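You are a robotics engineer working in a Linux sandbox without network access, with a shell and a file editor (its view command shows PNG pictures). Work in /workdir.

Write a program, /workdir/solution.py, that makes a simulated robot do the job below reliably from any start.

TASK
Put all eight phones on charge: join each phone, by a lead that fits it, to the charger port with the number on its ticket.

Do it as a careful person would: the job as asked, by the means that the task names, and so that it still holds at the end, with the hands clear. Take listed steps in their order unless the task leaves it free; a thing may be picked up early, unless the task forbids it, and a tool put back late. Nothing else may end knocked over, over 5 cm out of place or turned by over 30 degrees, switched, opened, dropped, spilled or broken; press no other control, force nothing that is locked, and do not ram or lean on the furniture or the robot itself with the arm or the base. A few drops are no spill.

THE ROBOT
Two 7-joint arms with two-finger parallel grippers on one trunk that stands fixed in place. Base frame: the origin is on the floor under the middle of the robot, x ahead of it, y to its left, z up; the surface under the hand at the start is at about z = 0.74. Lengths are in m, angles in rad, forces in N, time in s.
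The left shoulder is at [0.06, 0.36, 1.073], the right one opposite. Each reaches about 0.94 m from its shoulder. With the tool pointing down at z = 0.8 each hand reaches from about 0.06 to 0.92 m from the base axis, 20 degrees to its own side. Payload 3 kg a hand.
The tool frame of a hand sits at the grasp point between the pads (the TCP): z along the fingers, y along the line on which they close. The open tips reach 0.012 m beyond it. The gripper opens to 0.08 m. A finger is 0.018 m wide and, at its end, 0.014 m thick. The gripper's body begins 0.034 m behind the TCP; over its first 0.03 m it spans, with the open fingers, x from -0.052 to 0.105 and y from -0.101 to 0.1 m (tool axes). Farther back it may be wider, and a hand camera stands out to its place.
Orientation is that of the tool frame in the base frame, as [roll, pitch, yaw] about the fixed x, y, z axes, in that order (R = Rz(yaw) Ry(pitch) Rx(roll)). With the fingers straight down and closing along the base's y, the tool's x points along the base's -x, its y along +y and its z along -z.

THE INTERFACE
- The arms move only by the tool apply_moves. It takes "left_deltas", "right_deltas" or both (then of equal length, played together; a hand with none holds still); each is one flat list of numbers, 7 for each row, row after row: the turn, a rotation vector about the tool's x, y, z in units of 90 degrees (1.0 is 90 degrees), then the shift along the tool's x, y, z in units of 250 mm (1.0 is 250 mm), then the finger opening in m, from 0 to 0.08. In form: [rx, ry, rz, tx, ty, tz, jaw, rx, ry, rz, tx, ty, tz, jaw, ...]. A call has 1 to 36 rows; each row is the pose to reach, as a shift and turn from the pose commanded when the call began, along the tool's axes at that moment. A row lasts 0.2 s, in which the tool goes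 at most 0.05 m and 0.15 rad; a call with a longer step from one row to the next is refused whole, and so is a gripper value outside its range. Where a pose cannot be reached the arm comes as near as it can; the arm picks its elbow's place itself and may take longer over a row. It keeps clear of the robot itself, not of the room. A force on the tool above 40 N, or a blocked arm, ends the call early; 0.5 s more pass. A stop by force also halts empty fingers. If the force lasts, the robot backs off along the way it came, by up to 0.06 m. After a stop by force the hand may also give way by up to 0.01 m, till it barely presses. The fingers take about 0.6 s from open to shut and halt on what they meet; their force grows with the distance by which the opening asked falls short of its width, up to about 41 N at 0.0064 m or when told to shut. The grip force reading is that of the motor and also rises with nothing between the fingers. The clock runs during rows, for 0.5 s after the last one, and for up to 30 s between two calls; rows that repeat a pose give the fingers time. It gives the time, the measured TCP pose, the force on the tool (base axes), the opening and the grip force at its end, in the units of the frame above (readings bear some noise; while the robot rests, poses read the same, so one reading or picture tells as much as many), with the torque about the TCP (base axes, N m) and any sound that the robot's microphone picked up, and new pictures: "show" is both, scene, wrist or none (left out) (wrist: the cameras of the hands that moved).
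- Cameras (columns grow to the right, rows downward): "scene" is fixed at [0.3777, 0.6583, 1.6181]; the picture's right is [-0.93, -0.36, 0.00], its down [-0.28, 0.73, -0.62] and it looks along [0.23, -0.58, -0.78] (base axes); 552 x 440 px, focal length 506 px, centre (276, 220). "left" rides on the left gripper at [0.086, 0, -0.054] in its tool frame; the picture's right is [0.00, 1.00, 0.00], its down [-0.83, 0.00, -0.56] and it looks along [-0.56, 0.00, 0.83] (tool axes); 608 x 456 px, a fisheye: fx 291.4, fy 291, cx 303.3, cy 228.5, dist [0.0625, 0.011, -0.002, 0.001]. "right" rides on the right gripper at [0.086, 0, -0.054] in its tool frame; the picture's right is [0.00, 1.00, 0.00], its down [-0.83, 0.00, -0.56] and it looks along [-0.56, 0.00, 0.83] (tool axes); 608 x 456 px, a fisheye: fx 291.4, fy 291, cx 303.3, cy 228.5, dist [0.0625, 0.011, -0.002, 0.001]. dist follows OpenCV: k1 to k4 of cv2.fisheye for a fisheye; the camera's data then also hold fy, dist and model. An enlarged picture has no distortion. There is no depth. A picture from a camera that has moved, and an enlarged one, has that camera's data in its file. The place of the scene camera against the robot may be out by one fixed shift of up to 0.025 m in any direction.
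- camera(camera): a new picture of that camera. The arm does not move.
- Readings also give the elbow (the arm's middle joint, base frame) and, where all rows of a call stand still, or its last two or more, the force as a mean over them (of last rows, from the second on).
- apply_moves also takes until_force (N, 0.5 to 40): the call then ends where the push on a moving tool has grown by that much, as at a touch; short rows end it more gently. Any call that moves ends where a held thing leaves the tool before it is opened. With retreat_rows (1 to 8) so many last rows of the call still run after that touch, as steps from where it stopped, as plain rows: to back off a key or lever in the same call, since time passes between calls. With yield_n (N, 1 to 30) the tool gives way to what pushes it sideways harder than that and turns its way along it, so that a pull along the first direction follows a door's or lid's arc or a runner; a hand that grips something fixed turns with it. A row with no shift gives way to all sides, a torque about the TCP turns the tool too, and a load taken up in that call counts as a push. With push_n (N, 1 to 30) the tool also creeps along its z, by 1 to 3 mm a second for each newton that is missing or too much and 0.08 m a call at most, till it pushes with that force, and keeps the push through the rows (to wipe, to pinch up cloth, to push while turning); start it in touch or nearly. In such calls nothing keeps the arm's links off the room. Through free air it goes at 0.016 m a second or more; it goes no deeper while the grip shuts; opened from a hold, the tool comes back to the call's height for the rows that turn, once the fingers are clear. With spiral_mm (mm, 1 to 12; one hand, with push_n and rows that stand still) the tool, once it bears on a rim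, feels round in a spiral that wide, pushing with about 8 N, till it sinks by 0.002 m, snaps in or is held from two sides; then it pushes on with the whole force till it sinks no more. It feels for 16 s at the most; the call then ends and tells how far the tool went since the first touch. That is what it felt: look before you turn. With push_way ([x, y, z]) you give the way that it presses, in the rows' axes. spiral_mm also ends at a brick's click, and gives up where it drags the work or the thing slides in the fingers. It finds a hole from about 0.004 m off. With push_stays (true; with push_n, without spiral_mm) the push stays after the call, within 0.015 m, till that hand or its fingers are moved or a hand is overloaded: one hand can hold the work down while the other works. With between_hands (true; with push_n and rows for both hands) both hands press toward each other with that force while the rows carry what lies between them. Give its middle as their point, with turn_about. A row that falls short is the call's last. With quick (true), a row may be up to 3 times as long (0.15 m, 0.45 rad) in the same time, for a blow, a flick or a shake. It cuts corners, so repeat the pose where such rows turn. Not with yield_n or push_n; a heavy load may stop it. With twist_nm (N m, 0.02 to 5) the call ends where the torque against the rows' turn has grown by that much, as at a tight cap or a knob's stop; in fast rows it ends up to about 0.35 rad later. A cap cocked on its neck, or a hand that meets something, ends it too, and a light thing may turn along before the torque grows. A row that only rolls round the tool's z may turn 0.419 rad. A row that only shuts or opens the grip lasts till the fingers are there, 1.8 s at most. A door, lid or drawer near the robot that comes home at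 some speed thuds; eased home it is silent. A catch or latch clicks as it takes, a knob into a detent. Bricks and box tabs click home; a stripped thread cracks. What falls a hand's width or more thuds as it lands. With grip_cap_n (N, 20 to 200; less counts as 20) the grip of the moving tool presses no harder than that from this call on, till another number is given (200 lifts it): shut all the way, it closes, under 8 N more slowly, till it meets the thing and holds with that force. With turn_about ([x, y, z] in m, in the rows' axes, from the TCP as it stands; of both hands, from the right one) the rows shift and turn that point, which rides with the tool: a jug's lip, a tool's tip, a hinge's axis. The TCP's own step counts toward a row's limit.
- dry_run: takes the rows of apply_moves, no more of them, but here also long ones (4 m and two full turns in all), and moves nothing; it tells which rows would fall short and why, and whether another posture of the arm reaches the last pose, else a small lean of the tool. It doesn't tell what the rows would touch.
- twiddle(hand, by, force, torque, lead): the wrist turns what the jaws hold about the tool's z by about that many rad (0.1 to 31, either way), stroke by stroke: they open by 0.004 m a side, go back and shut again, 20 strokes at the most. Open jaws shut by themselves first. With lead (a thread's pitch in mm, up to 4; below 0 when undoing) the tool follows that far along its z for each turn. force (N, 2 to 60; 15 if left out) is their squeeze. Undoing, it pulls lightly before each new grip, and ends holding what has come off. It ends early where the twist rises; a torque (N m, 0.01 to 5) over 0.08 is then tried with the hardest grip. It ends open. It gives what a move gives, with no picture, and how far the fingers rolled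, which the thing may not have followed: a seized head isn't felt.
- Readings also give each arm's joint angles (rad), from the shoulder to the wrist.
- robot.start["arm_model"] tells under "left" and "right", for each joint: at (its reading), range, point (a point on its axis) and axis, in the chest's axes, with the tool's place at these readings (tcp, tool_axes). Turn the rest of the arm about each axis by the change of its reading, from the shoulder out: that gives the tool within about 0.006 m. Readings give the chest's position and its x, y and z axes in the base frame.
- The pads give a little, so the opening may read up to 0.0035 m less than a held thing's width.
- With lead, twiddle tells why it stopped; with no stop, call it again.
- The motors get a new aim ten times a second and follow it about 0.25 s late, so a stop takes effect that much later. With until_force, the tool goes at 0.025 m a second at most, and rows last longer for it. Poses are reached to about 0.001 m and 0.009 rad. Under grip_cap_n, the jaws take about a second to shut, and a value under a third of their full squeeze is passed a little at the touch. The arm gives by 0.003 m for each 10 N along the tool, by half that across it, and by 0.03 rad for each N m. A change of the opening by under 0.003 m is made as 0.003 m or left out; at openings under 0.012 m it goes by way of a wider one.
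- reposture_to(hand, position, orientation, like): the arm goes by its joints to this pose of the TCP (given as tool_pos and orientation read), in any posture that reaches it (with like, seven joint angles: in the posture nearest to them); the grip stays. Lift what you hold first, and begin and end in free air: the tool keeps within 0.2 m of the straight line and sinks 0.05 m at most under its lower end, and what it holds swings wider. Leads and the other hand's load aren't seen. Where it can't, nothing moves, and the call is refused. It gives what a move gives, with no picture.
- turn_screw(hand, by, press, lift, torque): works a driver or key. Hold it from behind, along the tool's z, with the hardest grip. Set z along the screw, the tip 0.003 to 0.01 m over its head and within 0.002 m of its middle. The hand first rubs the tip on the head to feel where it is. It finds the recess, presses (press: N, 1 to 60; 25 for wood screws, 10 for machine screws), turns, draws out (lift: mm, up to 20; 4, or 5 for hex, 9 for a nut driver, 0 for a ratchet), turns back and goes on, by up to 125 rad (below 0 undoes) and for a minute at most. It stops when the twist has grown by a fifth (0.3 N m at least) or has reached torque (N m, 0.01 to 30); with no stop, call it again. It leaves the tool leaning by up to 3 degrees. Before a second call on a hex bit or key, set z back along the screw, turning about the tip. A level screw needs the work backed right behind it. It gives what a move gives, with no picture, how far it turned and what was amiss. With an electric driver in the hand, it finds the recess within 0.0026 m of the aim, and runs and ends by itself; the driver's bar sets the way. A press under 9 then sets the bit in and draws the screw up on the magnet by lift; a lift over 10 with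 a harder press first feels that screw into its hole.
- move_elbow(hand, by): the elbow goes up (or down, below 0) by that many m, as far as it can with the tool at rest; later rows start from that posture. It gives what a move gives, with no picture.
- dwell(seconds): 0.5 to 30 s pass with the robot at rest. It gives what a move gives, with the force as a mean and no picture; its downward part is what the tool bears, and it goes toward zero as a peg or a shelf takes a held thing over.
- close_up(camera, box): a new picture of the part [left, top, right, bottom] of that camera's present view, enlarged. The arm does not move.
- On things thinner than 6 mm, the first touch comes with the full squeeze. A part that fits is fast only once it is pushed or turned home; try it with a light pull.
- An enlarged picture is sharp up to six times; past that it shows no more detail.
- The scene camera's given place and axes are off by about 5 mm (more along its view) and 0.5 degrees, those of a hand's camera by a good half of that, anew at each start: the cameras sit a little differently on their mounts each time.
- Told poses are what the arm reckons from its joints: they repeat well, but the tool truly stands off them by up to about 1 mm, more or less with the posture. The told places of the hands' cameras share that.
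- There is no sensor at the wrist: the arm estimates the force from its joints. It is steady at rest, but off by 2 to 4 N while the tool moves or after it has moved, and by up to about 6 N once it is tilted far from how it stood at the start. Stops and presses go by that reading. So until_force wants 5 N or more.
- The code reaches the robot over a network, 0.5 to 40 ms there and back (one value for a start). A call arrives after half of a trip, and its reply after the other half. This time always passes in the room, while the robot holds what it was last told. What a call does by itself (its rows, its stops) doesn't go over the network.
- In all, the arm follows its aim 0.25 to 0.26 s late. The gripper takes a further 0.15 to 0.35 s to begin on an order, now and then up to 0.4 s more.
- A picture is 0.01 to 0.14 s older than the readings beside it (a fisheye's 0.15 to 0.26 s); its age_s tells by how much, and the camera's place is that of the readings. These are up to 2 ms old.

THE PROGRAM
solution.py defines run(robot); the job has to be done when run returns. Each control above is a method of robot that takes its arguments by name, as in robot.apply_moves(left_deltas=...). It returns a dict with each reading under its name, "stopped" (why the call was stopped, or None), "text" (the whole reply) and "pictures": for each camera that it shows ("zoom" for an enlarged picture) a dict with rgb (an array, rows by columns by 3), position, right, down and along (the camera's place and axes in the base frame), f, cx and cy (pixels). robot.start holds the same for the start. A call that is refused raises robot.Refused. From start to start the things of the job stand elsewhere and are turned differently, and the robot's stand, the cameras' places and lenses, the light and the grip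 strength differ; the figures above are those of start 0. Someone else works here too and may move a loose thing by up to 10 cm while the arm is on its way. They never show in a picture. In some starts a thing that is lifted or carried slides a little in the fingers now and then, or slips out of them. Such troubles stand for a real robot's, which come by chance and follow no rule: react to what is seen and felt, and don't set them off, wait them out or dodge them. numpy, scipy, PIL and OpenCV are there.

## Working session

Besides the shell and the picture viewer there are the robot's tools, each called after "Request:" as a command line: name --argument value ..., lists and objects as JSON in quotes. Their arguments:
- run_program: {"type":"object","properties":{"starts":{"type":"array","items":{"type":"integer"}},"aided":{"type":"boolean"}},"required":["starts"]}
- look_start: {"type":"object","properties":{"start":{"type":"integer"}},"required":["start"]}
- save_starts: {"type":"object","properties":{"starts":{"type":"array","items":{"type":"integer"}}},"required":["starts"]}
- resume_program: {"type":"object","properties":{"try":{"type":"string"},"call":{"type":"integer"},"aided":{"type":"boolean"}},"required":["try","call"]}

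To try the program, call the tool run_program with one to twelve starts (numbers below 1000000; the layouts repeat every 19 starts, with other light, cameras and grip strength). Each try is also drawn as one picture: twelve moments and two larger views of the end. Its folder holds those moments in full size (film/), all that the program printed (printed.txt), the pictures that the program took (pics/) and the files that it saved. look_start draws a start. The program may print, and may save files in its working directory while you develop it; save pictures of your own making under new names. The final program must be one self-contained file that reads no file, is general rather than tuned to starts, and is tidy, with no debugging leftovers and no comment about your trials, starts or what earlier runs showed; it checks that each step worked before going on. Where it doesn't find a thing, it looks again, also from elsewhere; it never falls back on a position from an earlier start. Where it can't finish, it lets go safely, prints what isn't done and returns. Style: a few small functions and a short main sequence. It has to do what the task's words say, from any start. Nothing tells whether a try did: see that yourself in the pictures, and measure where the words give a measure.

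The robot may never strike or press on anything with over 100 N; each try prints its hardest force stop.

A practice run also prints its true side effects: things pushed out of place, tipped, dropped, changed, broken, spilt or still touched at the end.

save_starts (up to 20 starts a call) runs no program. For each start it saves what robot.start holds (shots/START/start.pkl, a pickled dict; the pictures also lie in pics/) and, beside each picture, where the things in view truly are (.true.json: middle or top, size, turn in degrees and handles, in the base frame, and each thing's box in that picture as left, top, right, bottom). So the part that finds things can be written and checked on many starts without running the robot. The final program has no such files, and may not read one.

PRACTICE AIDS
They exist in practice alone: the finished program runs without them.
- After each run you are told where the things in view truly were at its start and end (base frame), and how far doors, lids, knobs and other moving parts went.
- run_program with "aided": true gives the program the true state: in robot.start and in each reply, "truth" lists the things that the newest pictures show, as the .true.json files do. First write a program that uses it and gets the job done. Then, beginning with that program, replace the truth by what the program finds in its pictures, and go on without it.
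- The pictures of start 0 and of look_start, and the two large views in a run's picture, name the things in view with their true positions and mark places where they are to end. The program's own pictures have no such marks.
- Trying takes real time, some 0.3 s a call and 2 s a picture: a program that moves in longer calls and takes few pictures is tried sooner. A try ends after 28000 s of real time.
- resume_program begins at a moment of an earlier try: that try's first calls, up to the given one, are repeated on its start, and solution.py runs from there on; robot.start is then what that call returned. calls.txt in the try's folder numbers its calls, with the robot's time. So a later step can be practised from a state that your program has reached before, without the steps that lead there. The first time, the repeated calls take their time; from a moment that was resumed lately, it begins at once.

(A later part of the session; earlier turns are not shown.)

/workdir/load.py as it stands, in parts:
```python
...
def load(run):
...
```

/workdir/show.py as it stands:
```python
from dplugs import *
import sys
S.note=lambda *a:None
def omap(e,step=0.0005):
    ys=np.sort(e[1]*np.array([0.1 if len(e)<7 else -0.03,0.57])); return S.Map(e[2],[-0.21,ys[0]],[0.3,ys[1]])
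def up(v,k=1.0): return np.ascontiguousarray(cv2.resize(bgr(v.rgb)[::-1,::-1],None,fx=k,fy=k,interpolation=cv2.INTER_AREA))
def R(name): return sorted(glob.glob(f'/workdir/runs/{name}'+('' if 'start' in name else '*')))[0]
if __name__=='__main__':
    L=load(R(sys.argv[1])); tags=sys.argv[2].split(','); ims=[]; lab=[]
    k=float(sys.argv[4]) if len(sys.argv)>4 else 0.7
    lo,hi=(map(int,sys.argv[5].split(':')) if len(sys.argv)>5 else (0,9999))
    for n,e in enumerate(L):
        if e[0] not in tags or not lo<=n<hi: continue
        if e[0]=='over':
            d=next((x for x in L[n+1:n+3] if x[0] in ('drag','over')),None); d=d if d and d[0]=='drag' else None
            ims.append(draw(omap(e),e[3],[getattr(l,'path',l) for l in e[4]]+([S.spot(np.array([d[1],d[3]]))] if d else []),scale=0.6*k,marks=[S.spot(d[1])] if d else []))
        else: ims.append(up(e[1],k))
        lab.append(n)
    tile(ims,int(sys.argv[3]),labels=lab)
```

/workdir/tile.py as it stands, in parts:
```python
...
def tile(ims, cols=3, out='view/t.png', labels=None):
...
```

```bash
cd /workdir; python lg.py 026 | cut -c1-200
```

```text
##### 026_start0

#4 t58 AC,AC,AC,Ar PRE(0.06,0.29,-0.25) c2 -0.01,0.30>-0.08,0.30 cw1.2
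#6 t82 AC,AC,AC,Ar PRE(0.14,0.26,0.27) c4 -0.02,0.21>-0.10,0.46 cw1.7
#8 t111 AC,AC,AC,Ar GRIP(0.25,0.38,-0.32) A w15.1 #10 IN40
#12 t149 AC,AC,A*C,Ar GRIP(0.18,0.34,1.09) C w11.0 #14 IN41
#16 t187 AC,AC,Ar PULL(0.09,0.31,-0.56) c4 0.05,0.34>-0.04,0.28 cw0.0 | no grip on the cable alone
#18 t208 AC,AC,Ar GRIP(0.09,0.31,-0.56) A dn7.7 | a finger came down on something
#20 t228 AC,AC,Ar PULL(0.09,0.31,-0.56) c3 0.05,0.34>-0.04,0.28 cw1.2
#22 t252 AC,AC,Ar GRIP(0.02,0.27,-0.23) A w15.1 #24 IN30
#26 t288 AC,A*C,Ar GRIP(0.05,0.31,1.24) C r-0.24 w11.6 H hw7.0 rw11.0 #30 IN31
#32 t353 AC,Ar GRIP(0.15,0.42,-0.08) A s0.51 w15.1 #34 IN20
#36 t386 AC,A*r GRIP(0.08,0.37,1.42) r p-0.11 s0.36 w8.4 #38 NOSNAP8.2 NOSNAP8.1 | the round plug did not snap in put
#40 t433 AC,A*r PULL(0.10,0.35,1.27) c1 0.08,0.32>0.02,0.28 cw2.3
#42 t456 AC,A*r GRIP(0.05,0.30,1.15) r r-0.62 s0.36 w11.6 #44 IN21
#46 t493 AC GRIP(0.09,0.34,-0.51) A w15.1 #48 IN10
#50 t526 A*C! GRIP(0.08,0.34,1.36) C r-1.55 low-1.5 w6.1 H hw6.1 rw11.0 #54 IN11
#69 t612 AC,AC,AC,Ar GRIP(0.24,-0.44,-0.21) A w15.1 #71 IN50
#73 t650 AC,AC,A*C,Ar PULL(0.14,-0.37,-1.34) c22 0.13,-0.33>0.08,-0.34 cw2.9
#75 t680 AC,AC,A*C,Ar GRIP(0.10,-0.36,-1.2) C w10.7 #77 IN51
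#79 t718 AC,AC,Ar PRE(0.16,-0.29,-0.3) c20 -0.01,-0.21>-0.10,-0.46 cw2.0
#81 t747 AC,AC,Ar GRIP(0.04,-0.24,1.0) A p-0.07 low1.9 w15.1 #83 IN80
#85 t782 AC,A*C,Ar GRIP(0.07,-0.35,-0.91) C w10.7 #87 IN81
#89 t817 AC,Ar GRIP(0.18,-0.36,0.15) A w15.1 #91 IN70
#93 t852 A*C,Ar GRIP(0.12,-0.36,-0.87) C w11.3 #95 IN71
#97 t886 Ar PRE(0.05,-0.26,-0.21) c5 -0.06,-0.24>-0.10,-0.32 cw1.7
#99 t907 Ar GRIP(0.08,-0.26,0.07) A sk0.1 s0.55 w15.1 #101 IN60
#103 t940 A*r GRIP(0.07,-0.31,-1.26) r s0.42 w8.4 #105 IN61
##### 026_start19

#4 t57 AC,AC,AC,Ar PRE(0.06,0.29,-0.24) c2 -0.01,0.30>-0.08,0.30 cw1.8
#6 t80 AC,AC,AC,Ar PRE(0.00,0.27,-0.38) c2 -0.06,0.30>-0.10,0.32 cw1.5
#8 t104 AC,AC,AC,Ar PRE(0.14,0.26,0.27) c4 -0.03,0.21>-0.10,0.46 cw2.0
#10 t132 AC,AC,AC,Ar GRIP(0.25,0.38,-0.32) A w15.0 #12 IN40
#14 t170 AC,AC,A*C,Ar GRIP(0.18,0.34,1.1) C w11.2 #16 IN41
#18 t207 AC,AC,Ar PULL(0.09,0.31,-0.53) c21 0.05,0.33>-0.04,0.28 cw0.0 | no grip on the cable alone
#20 t226 AC,AC,Ar GRIP(0.09,0.31,-0.52) A dn5.5 | a finger came down on something
#22 t247 AC,AC,Ar PULL(0.09,0.31,-0.52) c17 0.04,0.34>-0.04,0.26 cw0.0 | no grip on the cable alone
#24 t266 AC,AC,Ar GRIP(0.09,0.31,-0.52) A dn7.7 | a finger came down on something
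#26 t286 AC,AC,Ar PULL(0.08,0.34,-0.55) c17 -0.10,0.41>-0.10,0.18 cw4.0 | no grip on the cable alone
#28 t311 AC,AC,Ar FETCH(0.09,0.31,-0.52) | fetch back 1 False cw2.0 put
#29 t344 AC,AC,Ar PULL(0.17,0.39,0.78) c11 0.14,0.36>0.06,0.38 cw0.0 | no grip on the cable alone
#31 t365 A-,AC,AC,A-,A-,A-,Ar FETCH | fetch back 0 False | a cable offers no place to grip it
#32 t377 A-,A-,A-,A-,AC,AC,A-,Ar FETCH | fetch back 0 False | a cable offers no place to grip it
#33 t391 A-,A-,A-,A-,A-,AC,AC,Ar FETCH | fetch back 0 False | a cable offers no place to grip it
#34 t404 A-,A-,A-,A-,AC,AC,A-,Ar FETCH | fetch back 0 False | a cable offers no place to grip it
#35 t418 A-,A-,A-,A-,AC,AC,A-,Ar FETCH | fetch back 0 False | a cable offers no place to grip it
#36 t432 A-,AC,A-,A-,AC,-r GRIP(0.08,0.34,-0.53) A r-0.08 p-0.11 s0.55 dn7.9 | a finger came down on something
#38 t455 AC,AC,Ar PULL(0.18,0.39,-1.44) c2 0.09,0.45>-0.02,0.36 cw2.0
#40 t478 A-,AC,A!-,Ar FETCH | fetch back 0 False | a cable offers no place to grip it | !! 493.4 left [-0.1042  0.4759  0.3583] None ['heard: thud'] | Not on charge: tickets [3, 1, 2]
#46 t510 AC,AC,AC,Ar GRIP(0.24,-0.44,-0.21) A w15.0 #48 IN50
#50 t547 AC,AC,A*C,Ar PULL(0.14,-0.37,-1.35) c22 0.12,-0.32>0.08,-0.32 cw1.8
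#52 t572 AC,AC,A*C,Ar GRIP(0.09,-0.33,-1.33) C r0.11 p-0.16 low1.8 w11.0 #54 IN51
#56 t609 AC,AC,Ar PRE(0.16,-0.29,-0.31) c11 0.10,-0.28>0.00,-0.40 cw1.8
#58 t635 AC,AC,Ar PULL(0.23,-0.28,-0.17) c8 0.07,-0.25>-0.08,-0.44 cw2.5
#60 t660 AC,AC,Ar GRIP(0.02,-0.31,0.98) A p-0.15 w15.2 #62 IN80
#64 t696 AC,A*C,Ar GRIP(0.04,-0.36,-0.53) C dn2.9 w11.0 #66 IN81
#68 t730 AC,Ar PRE(0.02,-0.28,0.3) c2 -0.08,-0.30>-0.10,-0.24 cw2.0
#70 t752 AC,Ar GRIP(-0.04,-0.40,-0.82) A s0.52 w15.2 #72 IN60
#74 t787 AC,A*r GRIP(0.06,-0.31,-1.33) r r-1.51 s0.38 dn2.9 w8.8 #76 IN61
#78 t823 AC GRIP(0.21,-0.35,-0.11) A w15.0 #80 IN70
#82 t856 A*C GRIP(0.15,-0.35,-0.96) C w11.0 #84 IN71
##### 026_start2

#4 t58 AC,AC,AC,Ar GRIP(0.15,0.45,-0.25) A s0.52 w15.0 #6 IN20
#8 t94 AC,AC,AC,A*r GRIP(0.09,0.39,1.44) r s0.35 dn2. w8.8 #10 IN21
#12 t133 AC,AC,AC GRIP(0.19,0.40,0.2) A w15.0 #14 IN40
#16 t170 AC,AC,A*C GRIP(0.13,0.37,1.09) C w11.2 #18 IN41
#20 t205 AC,A-,A- PRE(0.07,0.19,0.32) c27 -0.02,0.24>-0.04,0.46 cw2.7
#22 t238 A-,A- FETCH | fetch back 0 False cw1.7 put
#23 t267 AC,A- GRIP(0.09,0.36,-0.91) A r-0.07 p-0.20 w15.0 #25 IN30
#27 t300 AC,A*- FETCH | fetch back 0 True | unplug [0.3 0.2 0.3] 0.0153 | !! 312.8 left [0.187  0.0476 0.144 ] None ['heard: pop'] put
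#29 t335 AC,A- GRIP(0.07,0.35,-0.51) A p-0.16 w15.0 #31 IN30
#33 t369 AC,A*- FETCH | fetch back 0 True | unplug [0.2 0.4 0.4] 0.015 | !! 382.4 left [0.1866 0.0478 0.1441] None ['heard: pop'] put
#35 t402 AC,A- PULL(0.06,0.35,-0.52) c2 -0.04,0.39>-0.06,0.28 | the left hand did not get to [-0.04   0.391  0.06 ]: out of reach
#37 t418 AC,A- FETCH | fetch back 0 False cw1.4 put
#38 t448 AC,AC PULL(0.07,0.29,-0.02) c4 0.00,0.29>-0.04,0.28 cw1.7
#40 t473 AC,AC GRIP(0.02,0.27,-0.14) A p0.14 w15.0 H hw7.5 rw15.0 #44 IN30
#46 t535 AC,A*C PULL(0.09,0.32,0.9) c1 0.07,0.28>-0.02,0.30 cw1.4
#48 t557 AC,A*C GRIP(0.02,0.29,1.17) | the left hand did not get to [-0.053  0.326  0.06 ]: out of reach
#49 t576 AC,A*C PULL(0.02,0.29,1.16) c1 -0.01,0.22>-0.04,0.20 cw1.7
#51 t599 AC,A*C GRIP(0.00,0.27,0.78) C r-0.59 w12.2 H hw6.1 rw11.2 #55 IN31
#57 t667 AC GRIP(0.07,0.35,-0.41) A r-0.07 p-0.14 w15.0 #59 IN10
#61 t701 A*C! GRIP(0.08,0.36,1.49) C r-1.57 w6.1 H hw6.1 rw11.2 #65 IN11
#80 t790 AC,AC,AC,Ar PULL(0.18,-0.27,0.13) c10 -0.02,-0.28>-0.06,-0.42 cw1.7
#82 t822 AC,AC,AC,Ar GRIP(0.09,-0.29,0.8) A dn2.4 w15.0 #84 IN50
#86 t861 AC,AC,A*C,Ar GRIP(0.07,-0.31,-0.8) C r0.23 w10.9 #88 IN51
#90 t897 AC,AC,Ar GRIP(0.17,-0.41,-0.29) A w15.0 #92 NOSNAP1.4 NOSNAP5. | the A plug did not snap in put
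#94 t944 AC,AC,Ar GRIP(-0.04,-0.26,0.1) A w15.0 #96 IN80
#98 t982 AC,A*C,Ar GRIP(0.03,-0.37,-0.95) | the right hand did not get to [-0.038 -0.418  0.06 ]: out of reach
#99 t1002 AC,A*C,Ar PULL(0.03,-0.37,-0.96) c2 -0.02,-0.27>-0.02,-0.24 cw2.0
#101 t1026 AC,A*C,Ar GRIP(0.01,-0.38,-1.46) C w11.2 #103 IN81
#105 t1064 AC,Ar PRE(0.12,-0.24,-0.09) c7 -0.01,-0.23>-0.08,-0.46 cw1.7
#107 t1094 AC,Ar GRIP(0.04,-0.29,0.76) A s0.55 w15.0 #109 IN60
#111 t1129 AC,A*r GRIP(0.02,-0.33,-0.88) r s0.36 w8.8 #113 IN61
#115 t1169 AC PULL(0.25,-0.28,0.17) c1 0.16,-0.30>0.12,-0.44 cw1.7
#117 t1190 AC GRIP(0.20,-0.36,0.89) A w15.0 #119 IN70
#121 t1223 A*C GRIP(0.16,-0.33,-0.83) C w11.2 #123 IN71
##### 026_start3

#4 t58 AC,AC,AC,Ar GRIP(0.09,0.36,-0.22) A dn-0.5 w15.0 #6 IN40
#8 t94 AC,AC,A*C,Ar GRIP(0.07,0.32,1.26) C p-0.09 dn1.2 w11.2 #10 IN41
#12 t131 AC,AC,Ar PRE(0.05,0.29,-0.38) c3 -0.09,0.30>-0.10,0.42 cw1.8
#14 t157 AC,AC,Ar GRIP(0.10,0.31,-0.73) A w15.0 #16 IN30
#18 t192 AC,A*C!,Ar GRIP(0.08,0.25,0.55) C sk0.7 r1.54 p-0.20 s0.53 w6.1 put
#20 t219 AC,A*C!,Ar GRIP(0.08,0.33,1.53) C r-1.57 p-0.22 w6.1 H hw6.1 rw11.0 #24 IN31
#26 t287 AC,Ar GRIP(0.20,0.45,-0.36) A s0.53 w15.0 #28 IN20
#30 t320 AC,A*r GRIP(0.20,0.32,0.85) r s0.39 w8.6 #32 NOSNAP7.4 NOSNAP7.4 | the round plug did not snap in put | !! 362.3 left [0.0488 0.3502 0.1805] None ['heard: thud']
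#34 t366 AC,A*r GRIP(0.07,0.34,1.41) r r1.55 s0.37 w8.6 #36 NOSNAP6.3 NOSNAP7. | the round plug did not snap in put
#38 t413 AC,A*r PULL(0.06,0.34,1.07) c1 0.04,0.30>0.02,0.28 cw1.9
#40 t436 AC,A*r GRIP(0.03,0.33,1.16) r r-1.50 p-0.12 s0.38 dn-0.4 w8.6 #42 NOSNAP6.4 NOSNAP7.1 | the round plug did not snap in put
#44 t483 AC,A*r PULL(0.07,0.34,0.97) c1 0.05,0.30>0.04,0.28 cw1.9
#46 t505 AC,A*r GRIP(0.07,0.34,1.14) r r1.57 s0.42 w8.6 #48 NOSNAP6.5 NOSNAP6.9 | the round plug did not snap in put
#50 t551 AC,A*r PULL(0.07,0.33,0.99) c1 0.04,0.30>0.02,0.28 cw2.1
#52 t573 AC,A*r PULL(0.03,0.33,1.49) c1 0.02,0.29>0.04,0.26 cw2.1
#54 t596 AC,A*r GRIP(0.06,0.29,0.74) r r0.75 p-0.36 s0.31 w11.7 #56 IN21
#58 t632 AC PRE(0.10,0.21,-0.05) c6 0.00,0.22>-0.08,0.38 cw1.9
#60 t655 AC GRIP(0.09,0.28,-0.72) A w15.0 #62 IN10
#64 t688 A*C GRIP(-0.02,0.24,-3.0) C sk0.3 r0.44 w12.3 H hw6.1 rw11.0 #68 IN11
#83 t772 AC,AC,AC,Ar GRIP(0.25,-0.37,0.67) A sk-0.2 w15.2 #85 IN50
#87 t808 AC,AC,A*C,Ar GRIP(0.19,-0.32,-1.0) C p-0.08 w11.0 #89 IN51
#91 t843 AC,AC,Ar PRE(0.21,-0.27,0.51) c6 0.17,-0.30>0.16,-0.38 cw1.8
#93 t867 AC,AC,Ar PULL(0.26,-0.21,0.47) c3 0.05,-0.28>0.00,-0.46 cw1.6
#95 t890 AC,AC,Ar GRIP(0.14,-0.29,0.91) A p-0.10 w15.0 #97 IN80
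#99 t924 AC,A*C,Ar GRIP(0.15,-0.37,-0.22) C r0.14 dn4.1 w10.9 #101 IN81
#103 t958 AC,Ar PRE(0.06,-0.26,-0.47) c5 0.02,-0.24>-0.06,-0.26 cw1.8
#105 t980 AC,Ar PRE(0.00,-0.28,-0.51) c5 -0.06,-0.24>-0.08,-0.20 cw1.8
#107 t1002 AC,Ar GRIP(0.13,-0.26,-0.44) A sk2.4 w15.2 put
#109 t1054 AC,A-,-r GRIP(0.13,-0.34,-0.38) A w15.2 #111 IN70
#113 t1086 A*C,A-,-r GRIP(0.14,-0.35,-1.06) C w11.2 #115 IN71
#117 t1119 A-,-r FETCH | fetch back 0 False cw1.9 put
#118 t1149 A!r GRIP(0.10,-0.35,-0.08) A r1.57 s0.54 w7.8 H hw7.7 rw15.4 #122 IN60
#124 t1211 A*r FETCH(0.17,-0.26,-0.38) | fetch back 0 True | unplug [ 0.1 -0.1  0.4] 0.015 | !! 1222.5 right [ 0.1873 -0.0481  0.1446] None ['heard: pop'] put
#126 t1242 Ar GRIP(0.06,-0.31,0.76) A r-0.37 s0.46 w16.5 H hw7.7 rw15.2 #130 IN60
#132 t1302 A*r GRIP(0.15,-0.31,-0.76) r r0.61 s0.33 w12.0 | again 11.8 #134 IN61
##### 026_start5

#4 t60 AC,AC,AC,Ar GRIP(0.10,0.37,-0.37) A w15.2 #6 IN40
#8 t96 AC,AC,A*C,Ar GRIP(0.07,0.34,1.46) C low2.8 w11.4 #10 IN41
#12 t133 AC,AC,Ar PRE(0.20,0.23,0.4) c3 0.03,0.29>-0.10,0.46 cw2.3 | the left hand did not get to [0.11  0.335 0.39 ]: out of reach | the left hand did not get to [0.11  0.335 0.39 ]: out of reach | t
#19 t257 AC,AC,AC,Ar GRIP(0.12,-0.42,-0.35) A w15.2 #21 IN50
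#23 t293 AC,AC,A*C,Ar GRIP(0.07,-0.35,-1.55) C w11.0 #25 IN51
#27 t330 AC,AC,Ar GRIP(0.21,-0.30,-0.09) A w15.2 #29 IN80
#31 t364 AC,A*C,Ar GRIP(0.15,-0.33,-0.72) C w11.0 #33 IN81
#35 t399 AC,Ar PRE(0.17,-0.26,-0.35) c24 0.06,-0.23>-0.04,-0.38 cw0.0 | no grip on the cable alone
#37 t418 AC,Ar PRE(0.17,-0.26,-0.35) c25 0.06,-0.23>-0.04,-0.38 cw0.0 | no grip on the cable alone
#39 t437 AC,Ar PRE(0.01,-0.23,-0.35) c7 -0.05,-0.21>-0.10,-0.28 cw2.3
#41 t467 AC,Ar GRIP(0.06,-0.22,0.03) A sk0.7 s0.56 dn14.2 | a finger came down on something
#43 t491 AC,Ar PULL(0.06,-0.22,0.08) c1 -0.02,-0.23>-0.04,-0.32 cw0.0 | no grip on the cable alone
#45 t511 AC,Ar FETCH(0.24,-0.25,-0.34) | fetch back 1 False cw2.3 | !! 528.7 right [ 0.15   -0.3898  0.4205] None ['heard: pop'] put
#54 t546 A!C!,A!C,Ar GRIP(0.06,-0.40,0.56) A r1.55 w8.0 | the left hand did not get to [0.041 0.018 0.334]: out of reach put
#56 t591 A-,A-,A!C!,Ar GRIP(0.14,-0.26,0.71) A sk0.4 r-0.64 p0.37 low-4.0 s0.07 | the plug is no longer where it was seen
#58 t613 A!C!,Ar GRIP(0.09,-0.32,0.82) A r-1.28 low-3.8 s0.49 w6.5 | !! 637.6 left [-0.0993  0.4594  0.056 ] None ['heard: thud'] | the left hand did not get to [0.04  0.018 0.335]: out of reach put
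#60 t656 Ar GRIP(0.06,-0.23,-0.07) A sk0.5 s0.53 w15.2 #62 NOSNAP3.3 NOSNAP3.3 | the A plug did not snap in put
#64 t700 A!C!,Ar PULL(0.19,-0.19,-0.09) c12 0.03,-0.22>-0.10,-0.46 cw3.0 | !! 717.2 right [ 0.0104 -0.2796  0.0392] stopped in row 6 (right hand): the force on the tool passed its limit | the right ha
#74 t735 AC PULL(0.18,-0.21,0.94) c1 0.16,-0.27>0.16,-0.34 cw2.3
#76 t758 AC GRIP(0.18,-0.27,0.48) A sk0.6 w15.6 put
#78 t786 AC! GRIP(0.05,-0.31,0.1) A w15.2 #80 IN70
#82 t820 A*C! GRIP(0.11,-0.39,-0.15) C r1.57 dn1.4 w6.8 | the left hand did not get to [0.041 0.02  0.334]: out of reach put
#84 t866 A*C! GRIP(0.08,-0.36,-0.15) C r-1.51 w6.5 | the left hand did not get to [0.041 0.018 0.334]: out of reach put | Not on charge: tickets [6, 7]
##### 026_start7

#4 t63 AC,AC,AC,Ar GRIP(0.15,0.37,-0.25) A w14.9 #6 IN40
#8 t99 AC,AC,A*C,Ar GRIP(0.10,0.33,0.66) C dn3.1 w10.7 #10 IN41
#12 t137 AC,AC,Ar GRIP(0.16,0.38,1.05) A p-0.07 s0.51 w15.1 #14 IN20
#16 t172 AC,AC,A*r GRIP(0.14,0.32,1.25) r r1.56 p-0.20 s0.29 w8.6 #18 NOSNAP21.3 NOSNAP21. | the round plug did not snap in put | !! 217.7 left [0.0504 0.3599 0.1801] None ['heard: thud']
#20 t221 AC,AC,A*r GRIP(0.05,0.33,1.15) r r1.55 s0.41 w8.4 #22 NOSNAP11.3 NOSNAP11.2 | the round plug did not snap in put
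#24 t270 AC,AC,A*r PULL(0.04,0.33,1.11) c11 0.06,0.23>-0.04,0.20 cw2.3
#26 t294 AC,AC,A*r GRIP(-0.03,0.28,0.71) r sk0.2 r0.07 p-0.08 s0.09 | the plug is no longer where it was seen
#28 t312 AC,AC,A*r PULL(-0.03,0.28,0.7) c1 -0.06,0.23>-0.10,0.18 cw0.0 | no grip on the cable alone
#30 t333 AC,AC,A*r GRIP(-0.03,0.28,0.77) r r0.79 s0.32 dn2. w11.1 #32 NOSNAP20.7 NOSNAP21.5 | the round plug did not snap in put
#34 t383 AC,AC,A*r GRIP(0.04,0.33,0.95) r r0.09 s0.36 w8.6 #36 NOSNAP11.5 NOSNAP11.5 | the round plug did not snap in put
#38 t431 AC,AC,A*r GRIP(0.05,0.35,1.24) r r-0.64 s0.37 w11.8 #40 NOSNAP10.7 NOSNAP10.7 | the round plug did not snap in put
#42 t483 AC,AC,A*r PULL(0.05,0.34,1.26) c4 0.05,0.22>-0.04,0.20 cw1.7
#44 t508 AC,AC,A*r GRIP(0.01,0.28,0.82) r p-0.16 s0.27 dn4.6 w8.6 #46 NOSNAP21.1 NOSNAP21. | the round plug did not snap in put
#48 t557 AC,AC,A*r GRIP(0.05,0.35,1.07) r r0.80 p-0.08 s0.33 w11.3 #50 NOSNAP11.5 NOSNAP11.4 | the round plug did not snap in put
#52 t606 AC,AC,A*r PULL(0.06,0.34,0.98) c3 0.03,0.22>-0.02,0.20 cw1.5
#54 t630 AC,AC,A*r GRIP(0.03,0.31,0.72) r sk-0.2 r0.08 low5.4 s0.11 | the plug is no longer where it was seen
#56 t648 AC,AC,A*r PULL(0.03,0.31,0.73) c5 -0.02,0.23>-0.06,0.18 cw0.0 | no grip on the cable alone | !! 668.7 left [0.1106 0.3344 0.3901] None ['heard: thud']
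#58 t669 AC,AC,A*r GRIP(-0.00,0.30,0.97) r sk-0.1 r-0.13 p0.14 s0.14 | the plug is no longer where it was seen
#60 t687 AC,AC,A*r PULL(-0.00,0.30,0.94) c2 -0.04,0.24>-0.10,0.18 cw0.0 | no grip on the cable alone | !! 707.9 left [0.1098 0.3348 0.3906] None ['heard: thud']
#62 t709 AC,AC,A*r GRIP(0.01,0.37,2.66) r sk-3.1 r0.64 s0.30 w11.8 put | Not on charge: tickets [3, 1, 2]
#69 t757 AC,AC,AC,Ar GRIP(0.08,-0.42,-0.2) A w14.9 #71 IN50
#73 t794 AC,AC,A*C,Ar GRIP(0.04,-0.38,-1.73) C p-0.10 low2.2 w10.9 #75 IN51
#77 t833 AC,AC,Ar GRIP(0.15,-0.34,0.15) A w15.1 #79 IN80
#81 t867 AC,A*C,Ar GRIP(0.10,-0.37,-1.09) C r0.08 w11.1 #83 IN81
#85 t903 AC,Ar PRE(0.07,-0.27,-0.24) c5 0.03,-0.26>-0.06,-0.26 cw1.5
#87 t925 AC,Ar PRE(0.00,-0.29,-0.54) c5 -0.04,-0.26>-0.06,-0.24 cw1.7
#89 t948 AC,Ar PULL(0.14,-0.25,-0.21) c7 -0.08,-0.12>-0.10,-0.46 cw1.5
#91 t975 AC,Ar GRIP(0.07,-0.29,0.73) A s0.52 dn2.9 w14.7 #93 IN60
#95 t1009 AC,A*r GRIP(0.05,-0.33,-0.86) r r0.17 s0.36 w8.6 #97 IN61
#99 t1046 AC PULL(0.20,-0.25,0.47) c3 0.02,-0.36>-0.10,-0.46 cw1.5
#101 t1068 AC GRIP(0.07,-0.34,0.64) A w14.9 #103 IN70
#105 t1102 A*C GRIP(0.06,-0.37,-1.4) C w10.9 #107 IN71
```

```bash
cd /workdir
python - <<'E'
from show import *
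ims=[];lab=[]
for r,ix in (('026_start0',(38,39,44)),('026_start3',(32,33,36,42,56)),('026_start7',(14,18,19,22,23,32,36))):
    L=load(R(r))
    for n in ix: ims.append(cv2.resize(up(L[n][1]),(380,380))); lab.append(f'{r[-1]}:{n} {L[n][0]}')
tile(ims,5,labels=lab)
E
```

```text
(no output)
```

View /workdir/view/t.png

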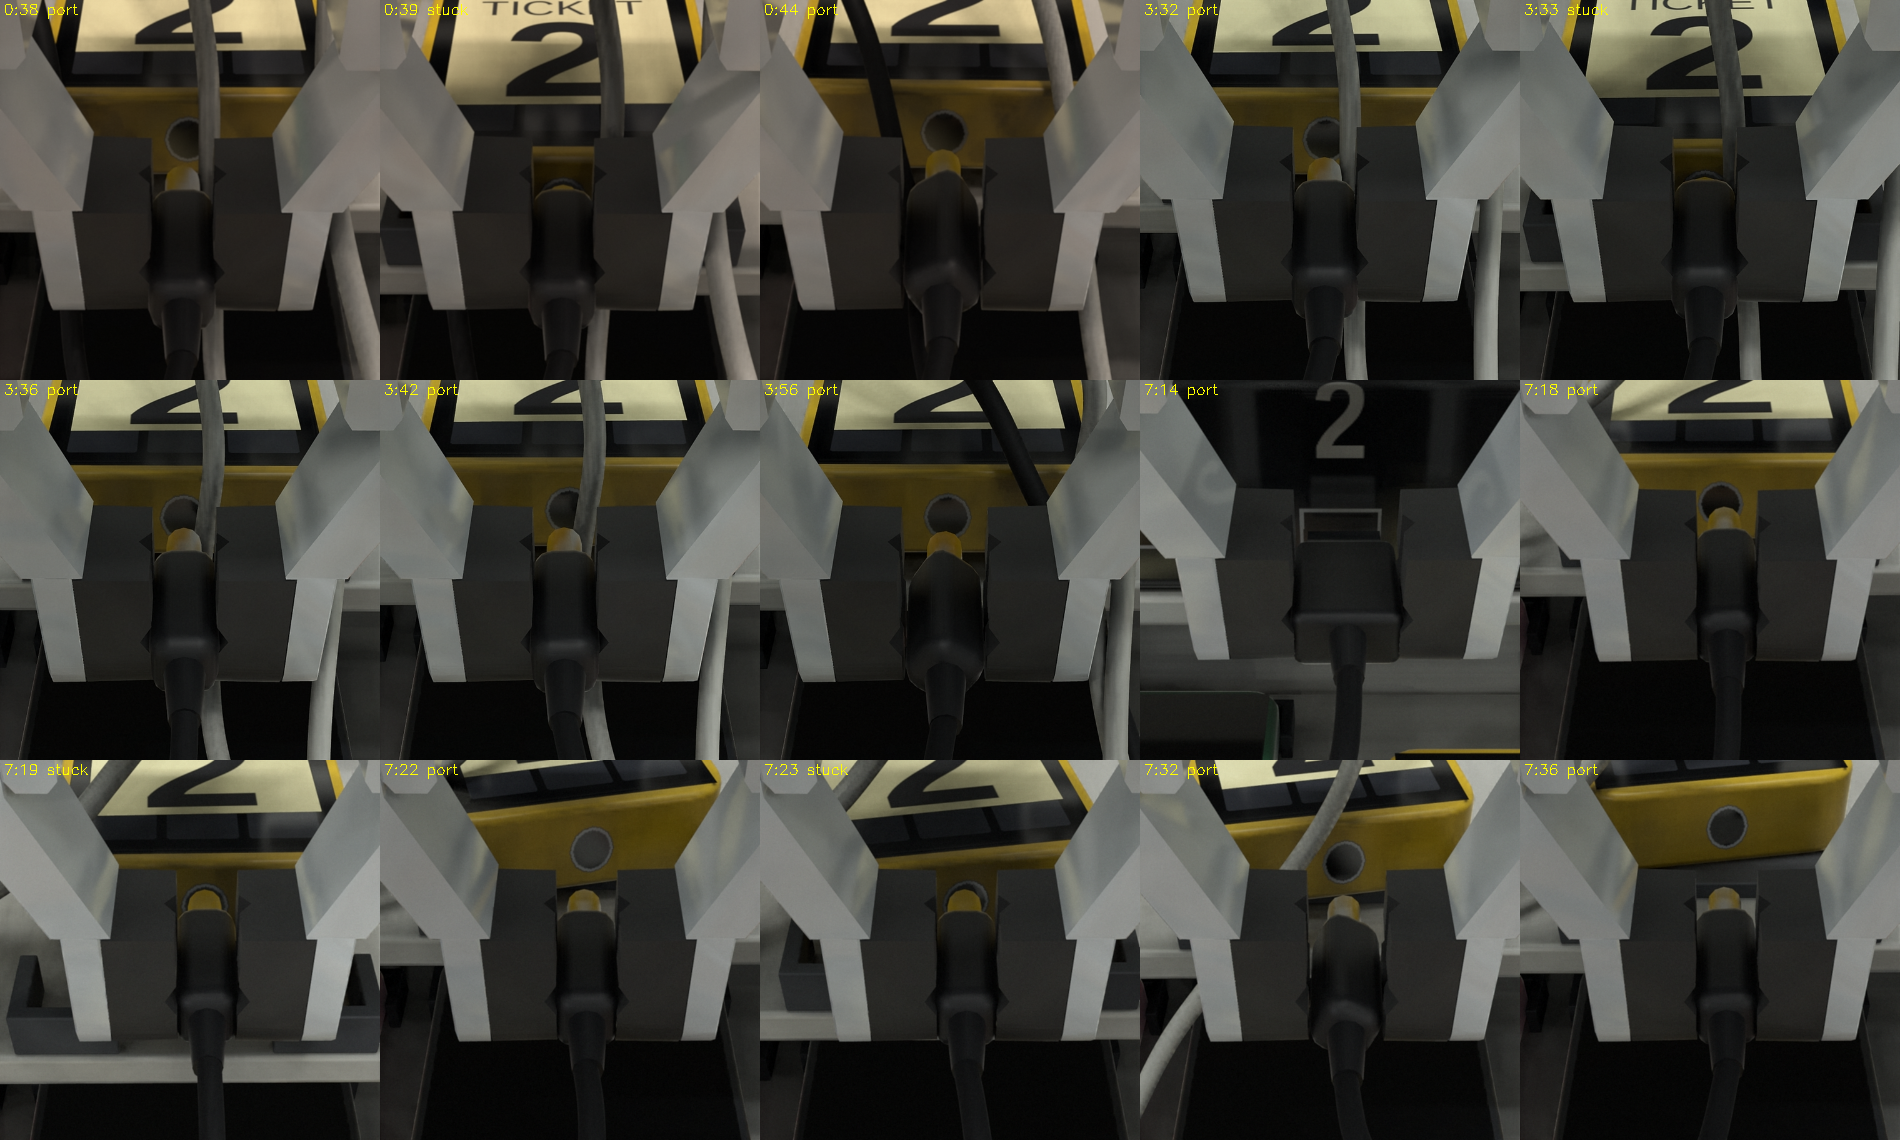

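```bash
cd /workdir; ls; wc -l src/*.py; cat mk.sh; cat src/a_core.py
```

```text
ba0.pkl
ba0.py
cal_all.pkl
cal_all.py
d17.py
dall.py
dclose.py
dedge.py
dev.py
dfit.py
dfit2.py
dhand.py
dleads.py
dlow.py
dmeas.py
dover.py
dpair.py
dplugs.py
dtest.py
dv.py
dzone.py
ik.py
lg.py
load.py
mk.sh
ortho0.py
pano.py
pics
ports0.py
ports1.py
runs
shots
show.py
solution.py
src
src_v1
src_v2
src_v3
start0
sub.py
tile.py
view
   211 src/a_core.py
   182 src/b_rack.py
   167 src/c_plugs.py
   153 src/d_leads.py
    39 src/dev_log.py
    16 src/dev_main.py
   124 src/e_plan.py
    49 src/explore_base.py
   266 src/f_hands.py
   142 src/g_job.py
    69 src/x_exp1.py
    31 src/x_exp10.py
    38 src/x_exp11.py
    34 src/x_exp12.py
    44 src/x_exp13.py
    16 src/x_exp2.py
    29 src/x_exp3.py
    14 src/x_exp4.py
    12 src/x_exp5.py
    12 src/x_exp6.py
    30 src/x_exp7.py
    18 src/x_exp8.py
    22 src/x_exp9.py
    55 src/x_help.py
     9 src/x_setup.py
    36 src/x_survey.py
  1818 total
cd /workdir; cat src/[a-h]_*.py src/dev_log.py src/dev_main.py $1 > solution.py; python -c "import solution"
"""Put eight phones on charge: join each one to the charger port that its ticket names."""
from collections import namedtuple
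from contextlib import suppress
from itertools import combinations, product

import numpy as np
import cv2
from scipy import ndimage
from scipy.optimize import least_squares, linear_sum_assignment, minimize
from scipy.spatial import cKDTree
from scipy.spatial.transform import Rotation

UP = np.array([0.0, 0.0, 1.0])
TABLE_Z = 0.74
FINGER_TIP = 0.012      # how far the fingers reach beyond the TCP
NEAR, FAR = 0.26, 0.79  # how near to and far from its shoulder an upright hand can work


class Failed(Exception):
    """A step did not work."""


# ---------------------------------------------------------------- geometry

def turn(yaw=0.0, pitch=0.0, roll=0.0):
    """Axes of a thing that heads along yaw, with its nose raised by pitch."""
    return Rotation.from_euler('xyz', [roll, -pitch, yaw]).as_matrix()


def tool_axes(yaw=0.0, pitch=0.0, roll=0.0):
    """Fingers down, camera looking along yaw; pitch leans the finger tips that way."""
    return turn(yaw, pitch, roll) @ np.diag([-1.0, 1.0, -1.0])


def wrap(angle):
    return (angle + np.pi) % (2 * np.pi) - np.pi


def flat(points):
    """Places on the table as complex numbers."""
    return np.asarray(points)[..., :2] @ [1, 1j]


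def spot(place, z=0.0):
    return np.stack([place.real, place.imag, z + 0 * place.real], axis=-1)


def ramp(value, low, high):
    return np.clip((value - low) / (high - low), 0, 1)


def plane(origin, down, across, rows, cols):
    """A grid of points in space: origin + rows * down + cols * across."""
    return (np.asarray(origin) + np.multiply.outer(rows, down)[:, None]
            + np.multiply.outer(cols, across)[None])


def span(half, step):
    n = round(half / step)
    return np.arange(-n, n + 1) * step


def peak(score):
    """Row and column of the highest score, to a fraction of a cell."""
    index = np.unravel_index(np.argmax(score), score.shape)
    place = np.array(index, float)
    for axis, i in enumerate(index):
        if 0 < i < score.shape[axis] - 1:
            a, b, c = np.moveaxis(score, axis, -1)[index[:axis] + index[axis + 1:]][i - 1:i + 2]
            place[axis] += 0.5 * (a - c) / min(a - 2 * b + c, -1e-9)
    return place


# ---------------------------------------------------------------- cameras and arms

class View:
    """An enlarged (pinhole) picture of a hand's camera, with the mount's error taken out."""

    def __init__(self, picture, arm):
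        self.rgb = np.ascontiguousarray(picture['rgb'])
        self.f = float(picture['f'])
        self.centre = np.array([picture['cx'], picture['cy']]) - 0.5
        self.told_pos, self.told_axes = arm.camera_pose(picture)
        self.correct(arm.mount_error)

    def correct(self, mount_error):
        self.pos = self.told_pos + self.told_axes @ mount_error[:3]
        self.axes = self.told_axes @ Rotation.from_rotvec(mount_error[3:]).as_matrix()

    def project(self, points):
        local = (points - self.pos) @ self.axes
        return local[..., :2] / np.maximum(local[..., 2:], 1e-6) * self.f + self.centre

    def inset(self, points):
        """How many pixels inside the picture's border points show."""
        pixels = self.project(points)
        return np.minimum(pixels, np.array(self.rgb.shape[1::-1]) - 1 - pixels).min(axis=-1)

    def sees(self, points, margin=0):
        return self.inset(points) >= margin

    def sample(self, grid):
        """The colours seen at a grid of points in space."""
        pixels = self.project(grid).astype(np.float32)
        return cv2.remap(self.rgb, pixels[..., 0], pixels[..., 1], cv2.INTER_LINEAR,
                         borderMode=cv2.BORDER_REPLICATE).astype(np.float32)


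class Arm:
    """One arm with its gripper and camera. Poses are in the frame set by use_frame, at first the base frame."""

    def __init__(self, robot, name, sounds):
        self.robot, self.name, self.side = robot, name, 1 if name == 'left' else -1
        self.reply, self.lens = robot.start, robot.start['pictures'][name]
        self.jaw, self.sounds, self.posture = 0.08, sounds, list(robot.start[name + '_joint angles'])
        self.use_frame(np.zeros(3), np.eye(3))
        pos, axes = self.camera_pose(self.lens)
        self.mount_pos, self.mount_axes = self.axes.T @ (pos - self.pos), self.axes.T @ axes
        self.mount_error = np.zeros(6)

    def use_frame(self, origin, axes):
        self.origin, self.frame = origin, axes
        self.shoulder = flat(([0.06, self.side * 0.36, 0] - origin) @ axes)
        self.read(self.reply)

    def camera_pose(self, picture):
        axes = Rotation.from_matrix(np.array([picture['right'], picture['down'], picture['along']], float).T)
        return (picture['position'] - self.origin) @ self.frame, self.frame.T @ axes.as_matrix()

    def read(self, reply):
        self.reply = reply
        self.pos = (reply[self.name + '_tool_pos'] - self.origin) @ self.frame
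        self.axes = self.frame.T @ Rotation.from_euler('xyz', reply[self.name + '_orientation']).as_matrix()
        self.force = reply[self.name + '_force'] @ self.frame  # dev
        self.width = reply[self.name + '_width']
        return reply

    def reachable(self, pos):
        """The nearest place to pos that is not too close to the shoulder."""
        out, least = flat(pos) - self.shoulder, NEAR + 0.03 * ramp(pos[2] + self.origin[2] - TABLE_Z, 0.06, 0.16)
        return spot(self.shoulder + out * max(least / abs(out), 1), pos[2])

    def play(self, rows, **options):
        """Run rows of (turn, shift), given in the frame's axes from the present pose."""
        deltas = [[*(spin @ self.axes / (np.pi / 2)), *(shift @ self.axes / 0.25), self.jaw] for spin, shift in rows]
        return self.read(self.listen(self.robot.apply_moves(**{self.name + '_deltas': np.ravel(deltas).tolist()}, **options)))

    def move(self, pos, axes=None, step=0.035, rest=0, **options):
        """Go straight to a pose, at most step m a row, then stand still for rest rows; gives whether nothing stopped it."""
        spin = np.zeros(3) if axes is None else Rotation.from_matrix(axes @ self.axes.T).as_rotvec()
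        if abs(np.angle(flat(-self.axes[:, 0])) + spin[2]) > np.pi:     # the short way round would overturn the wrist
            return self.move((self.pos + pos) / 2, tool_axes(), step) and self.move(pos, axes, step, rest, **options)
        count = int(max(np.linalg.norm(pos - self.pos) / step, np.linalg.norm(spin) / 0.13)) + 1
        shares = (np.minimum(np.arange(1, count + rest + 1), count) / count)[:36]
        rows = [(spin * s, self.reachable(self.pos + s * (pos - self.pos)) - self.pos) for s in shares]
        return not self.play(rows, **options)['stopped'] and (shares[-1] == 1 or self.move(pos, axes, step, rest, **options))

    def go(self, pos, axes=None, **options):
        """Move through free air, and fail unless the hand gets there."""
        pos = self.reachable(pos)
        arrived = self.move(pos, axes, **options) and np.linalg.norm(self.pos - pos) < 0.01
        if not arrived or (axes is not None and Rotation.from_matrix(axes @ self.axes.T).magnitude() > 0.1):
            raise Failed(f'the {self.name} hand did not get to {np.round(pos, 3)}: {self.reply["stopped"] or "out of reach"}')

    def rise(self, height):
        if self.pos[2] < height - 0.005:
            self.move(spot(flat(self.pos), height))

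    def unwind(self):
        """Bring the elbow back upright, where it has swung aside."""
        joints = self.name + '_joint angles'
        if abs(self.reply[joints][2]) > 0.7:
            with suppress(self.robot.Refused):
                self.read(self.robot.reposture_to(hand=self.name, position=list(self.reply[self.name + '_tool_pos']),
                                                  orientation=list(self.reply[self.name + '_orientation']), like=self.posture))

    def listen(self, reply):
        self.sounds += [line for line in reply['text'].splitlines() if line.startswith('heard')]
        return reply

    def heard(self, sound):
        """Whether this sound has come since it was last asked for."""
        count, self.sounds[:] = len(self.sounds), [line for line in self.sounds if sound not in line]
        return len(self.sounds) < count

    def grip(self, opening):
        self.jaw = float(opening)
        self.move(self.pos, rest=3)

    def holds(self, width):
        """Whether the fingers are shut on a thing about this wide."""
        return self.jaw == 0 and -0.0022 < self.width - width < 0.0004

    def pixels(self, points):
        """Where points lie in the hand camera's present fisheye view."""
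        local = (points - self.pos - self.axes @ self.mount_pos) @ (self.axes @ self.mount_axes)
        radius = np.maximum(np.hypot(local[:, 0], local[:, 1]), 1e-9)
        angle = np.arctan2(radius, local[:, 2])
        bent = angle * np.polyval([*self.lens['dist'][::-1], 1.0], angle ** 2)
        return local[:, :2] * (bent / radius)[:, None] * self.lens['f'] + [self.lens['cx'], self.lens['cy']]

    def look(self, points, margin=0.0):
        """An enlarged picture that takes in these points, with a margin in m round them."""
        corners = margin * np.vstack([np.eye(3), -np.eye(3)])
        pixels = self.pixels((np.reshape(points, (-1, 1, 3)) + corners).reshape(-1, 3))
        size = np.array(self.lens['rgb'].shape[1::-1])
        low = np.clip(pixels.min(0), 0, size - 40)
        high = np.clip(pixels.max(0), low + 40, size)
        reply = self.listen(self.robot.close_up(camera=self.name, box=[*low.tolist(), *high.tolist()]))
        return View(reply['pictures']['zoom'], self)
```

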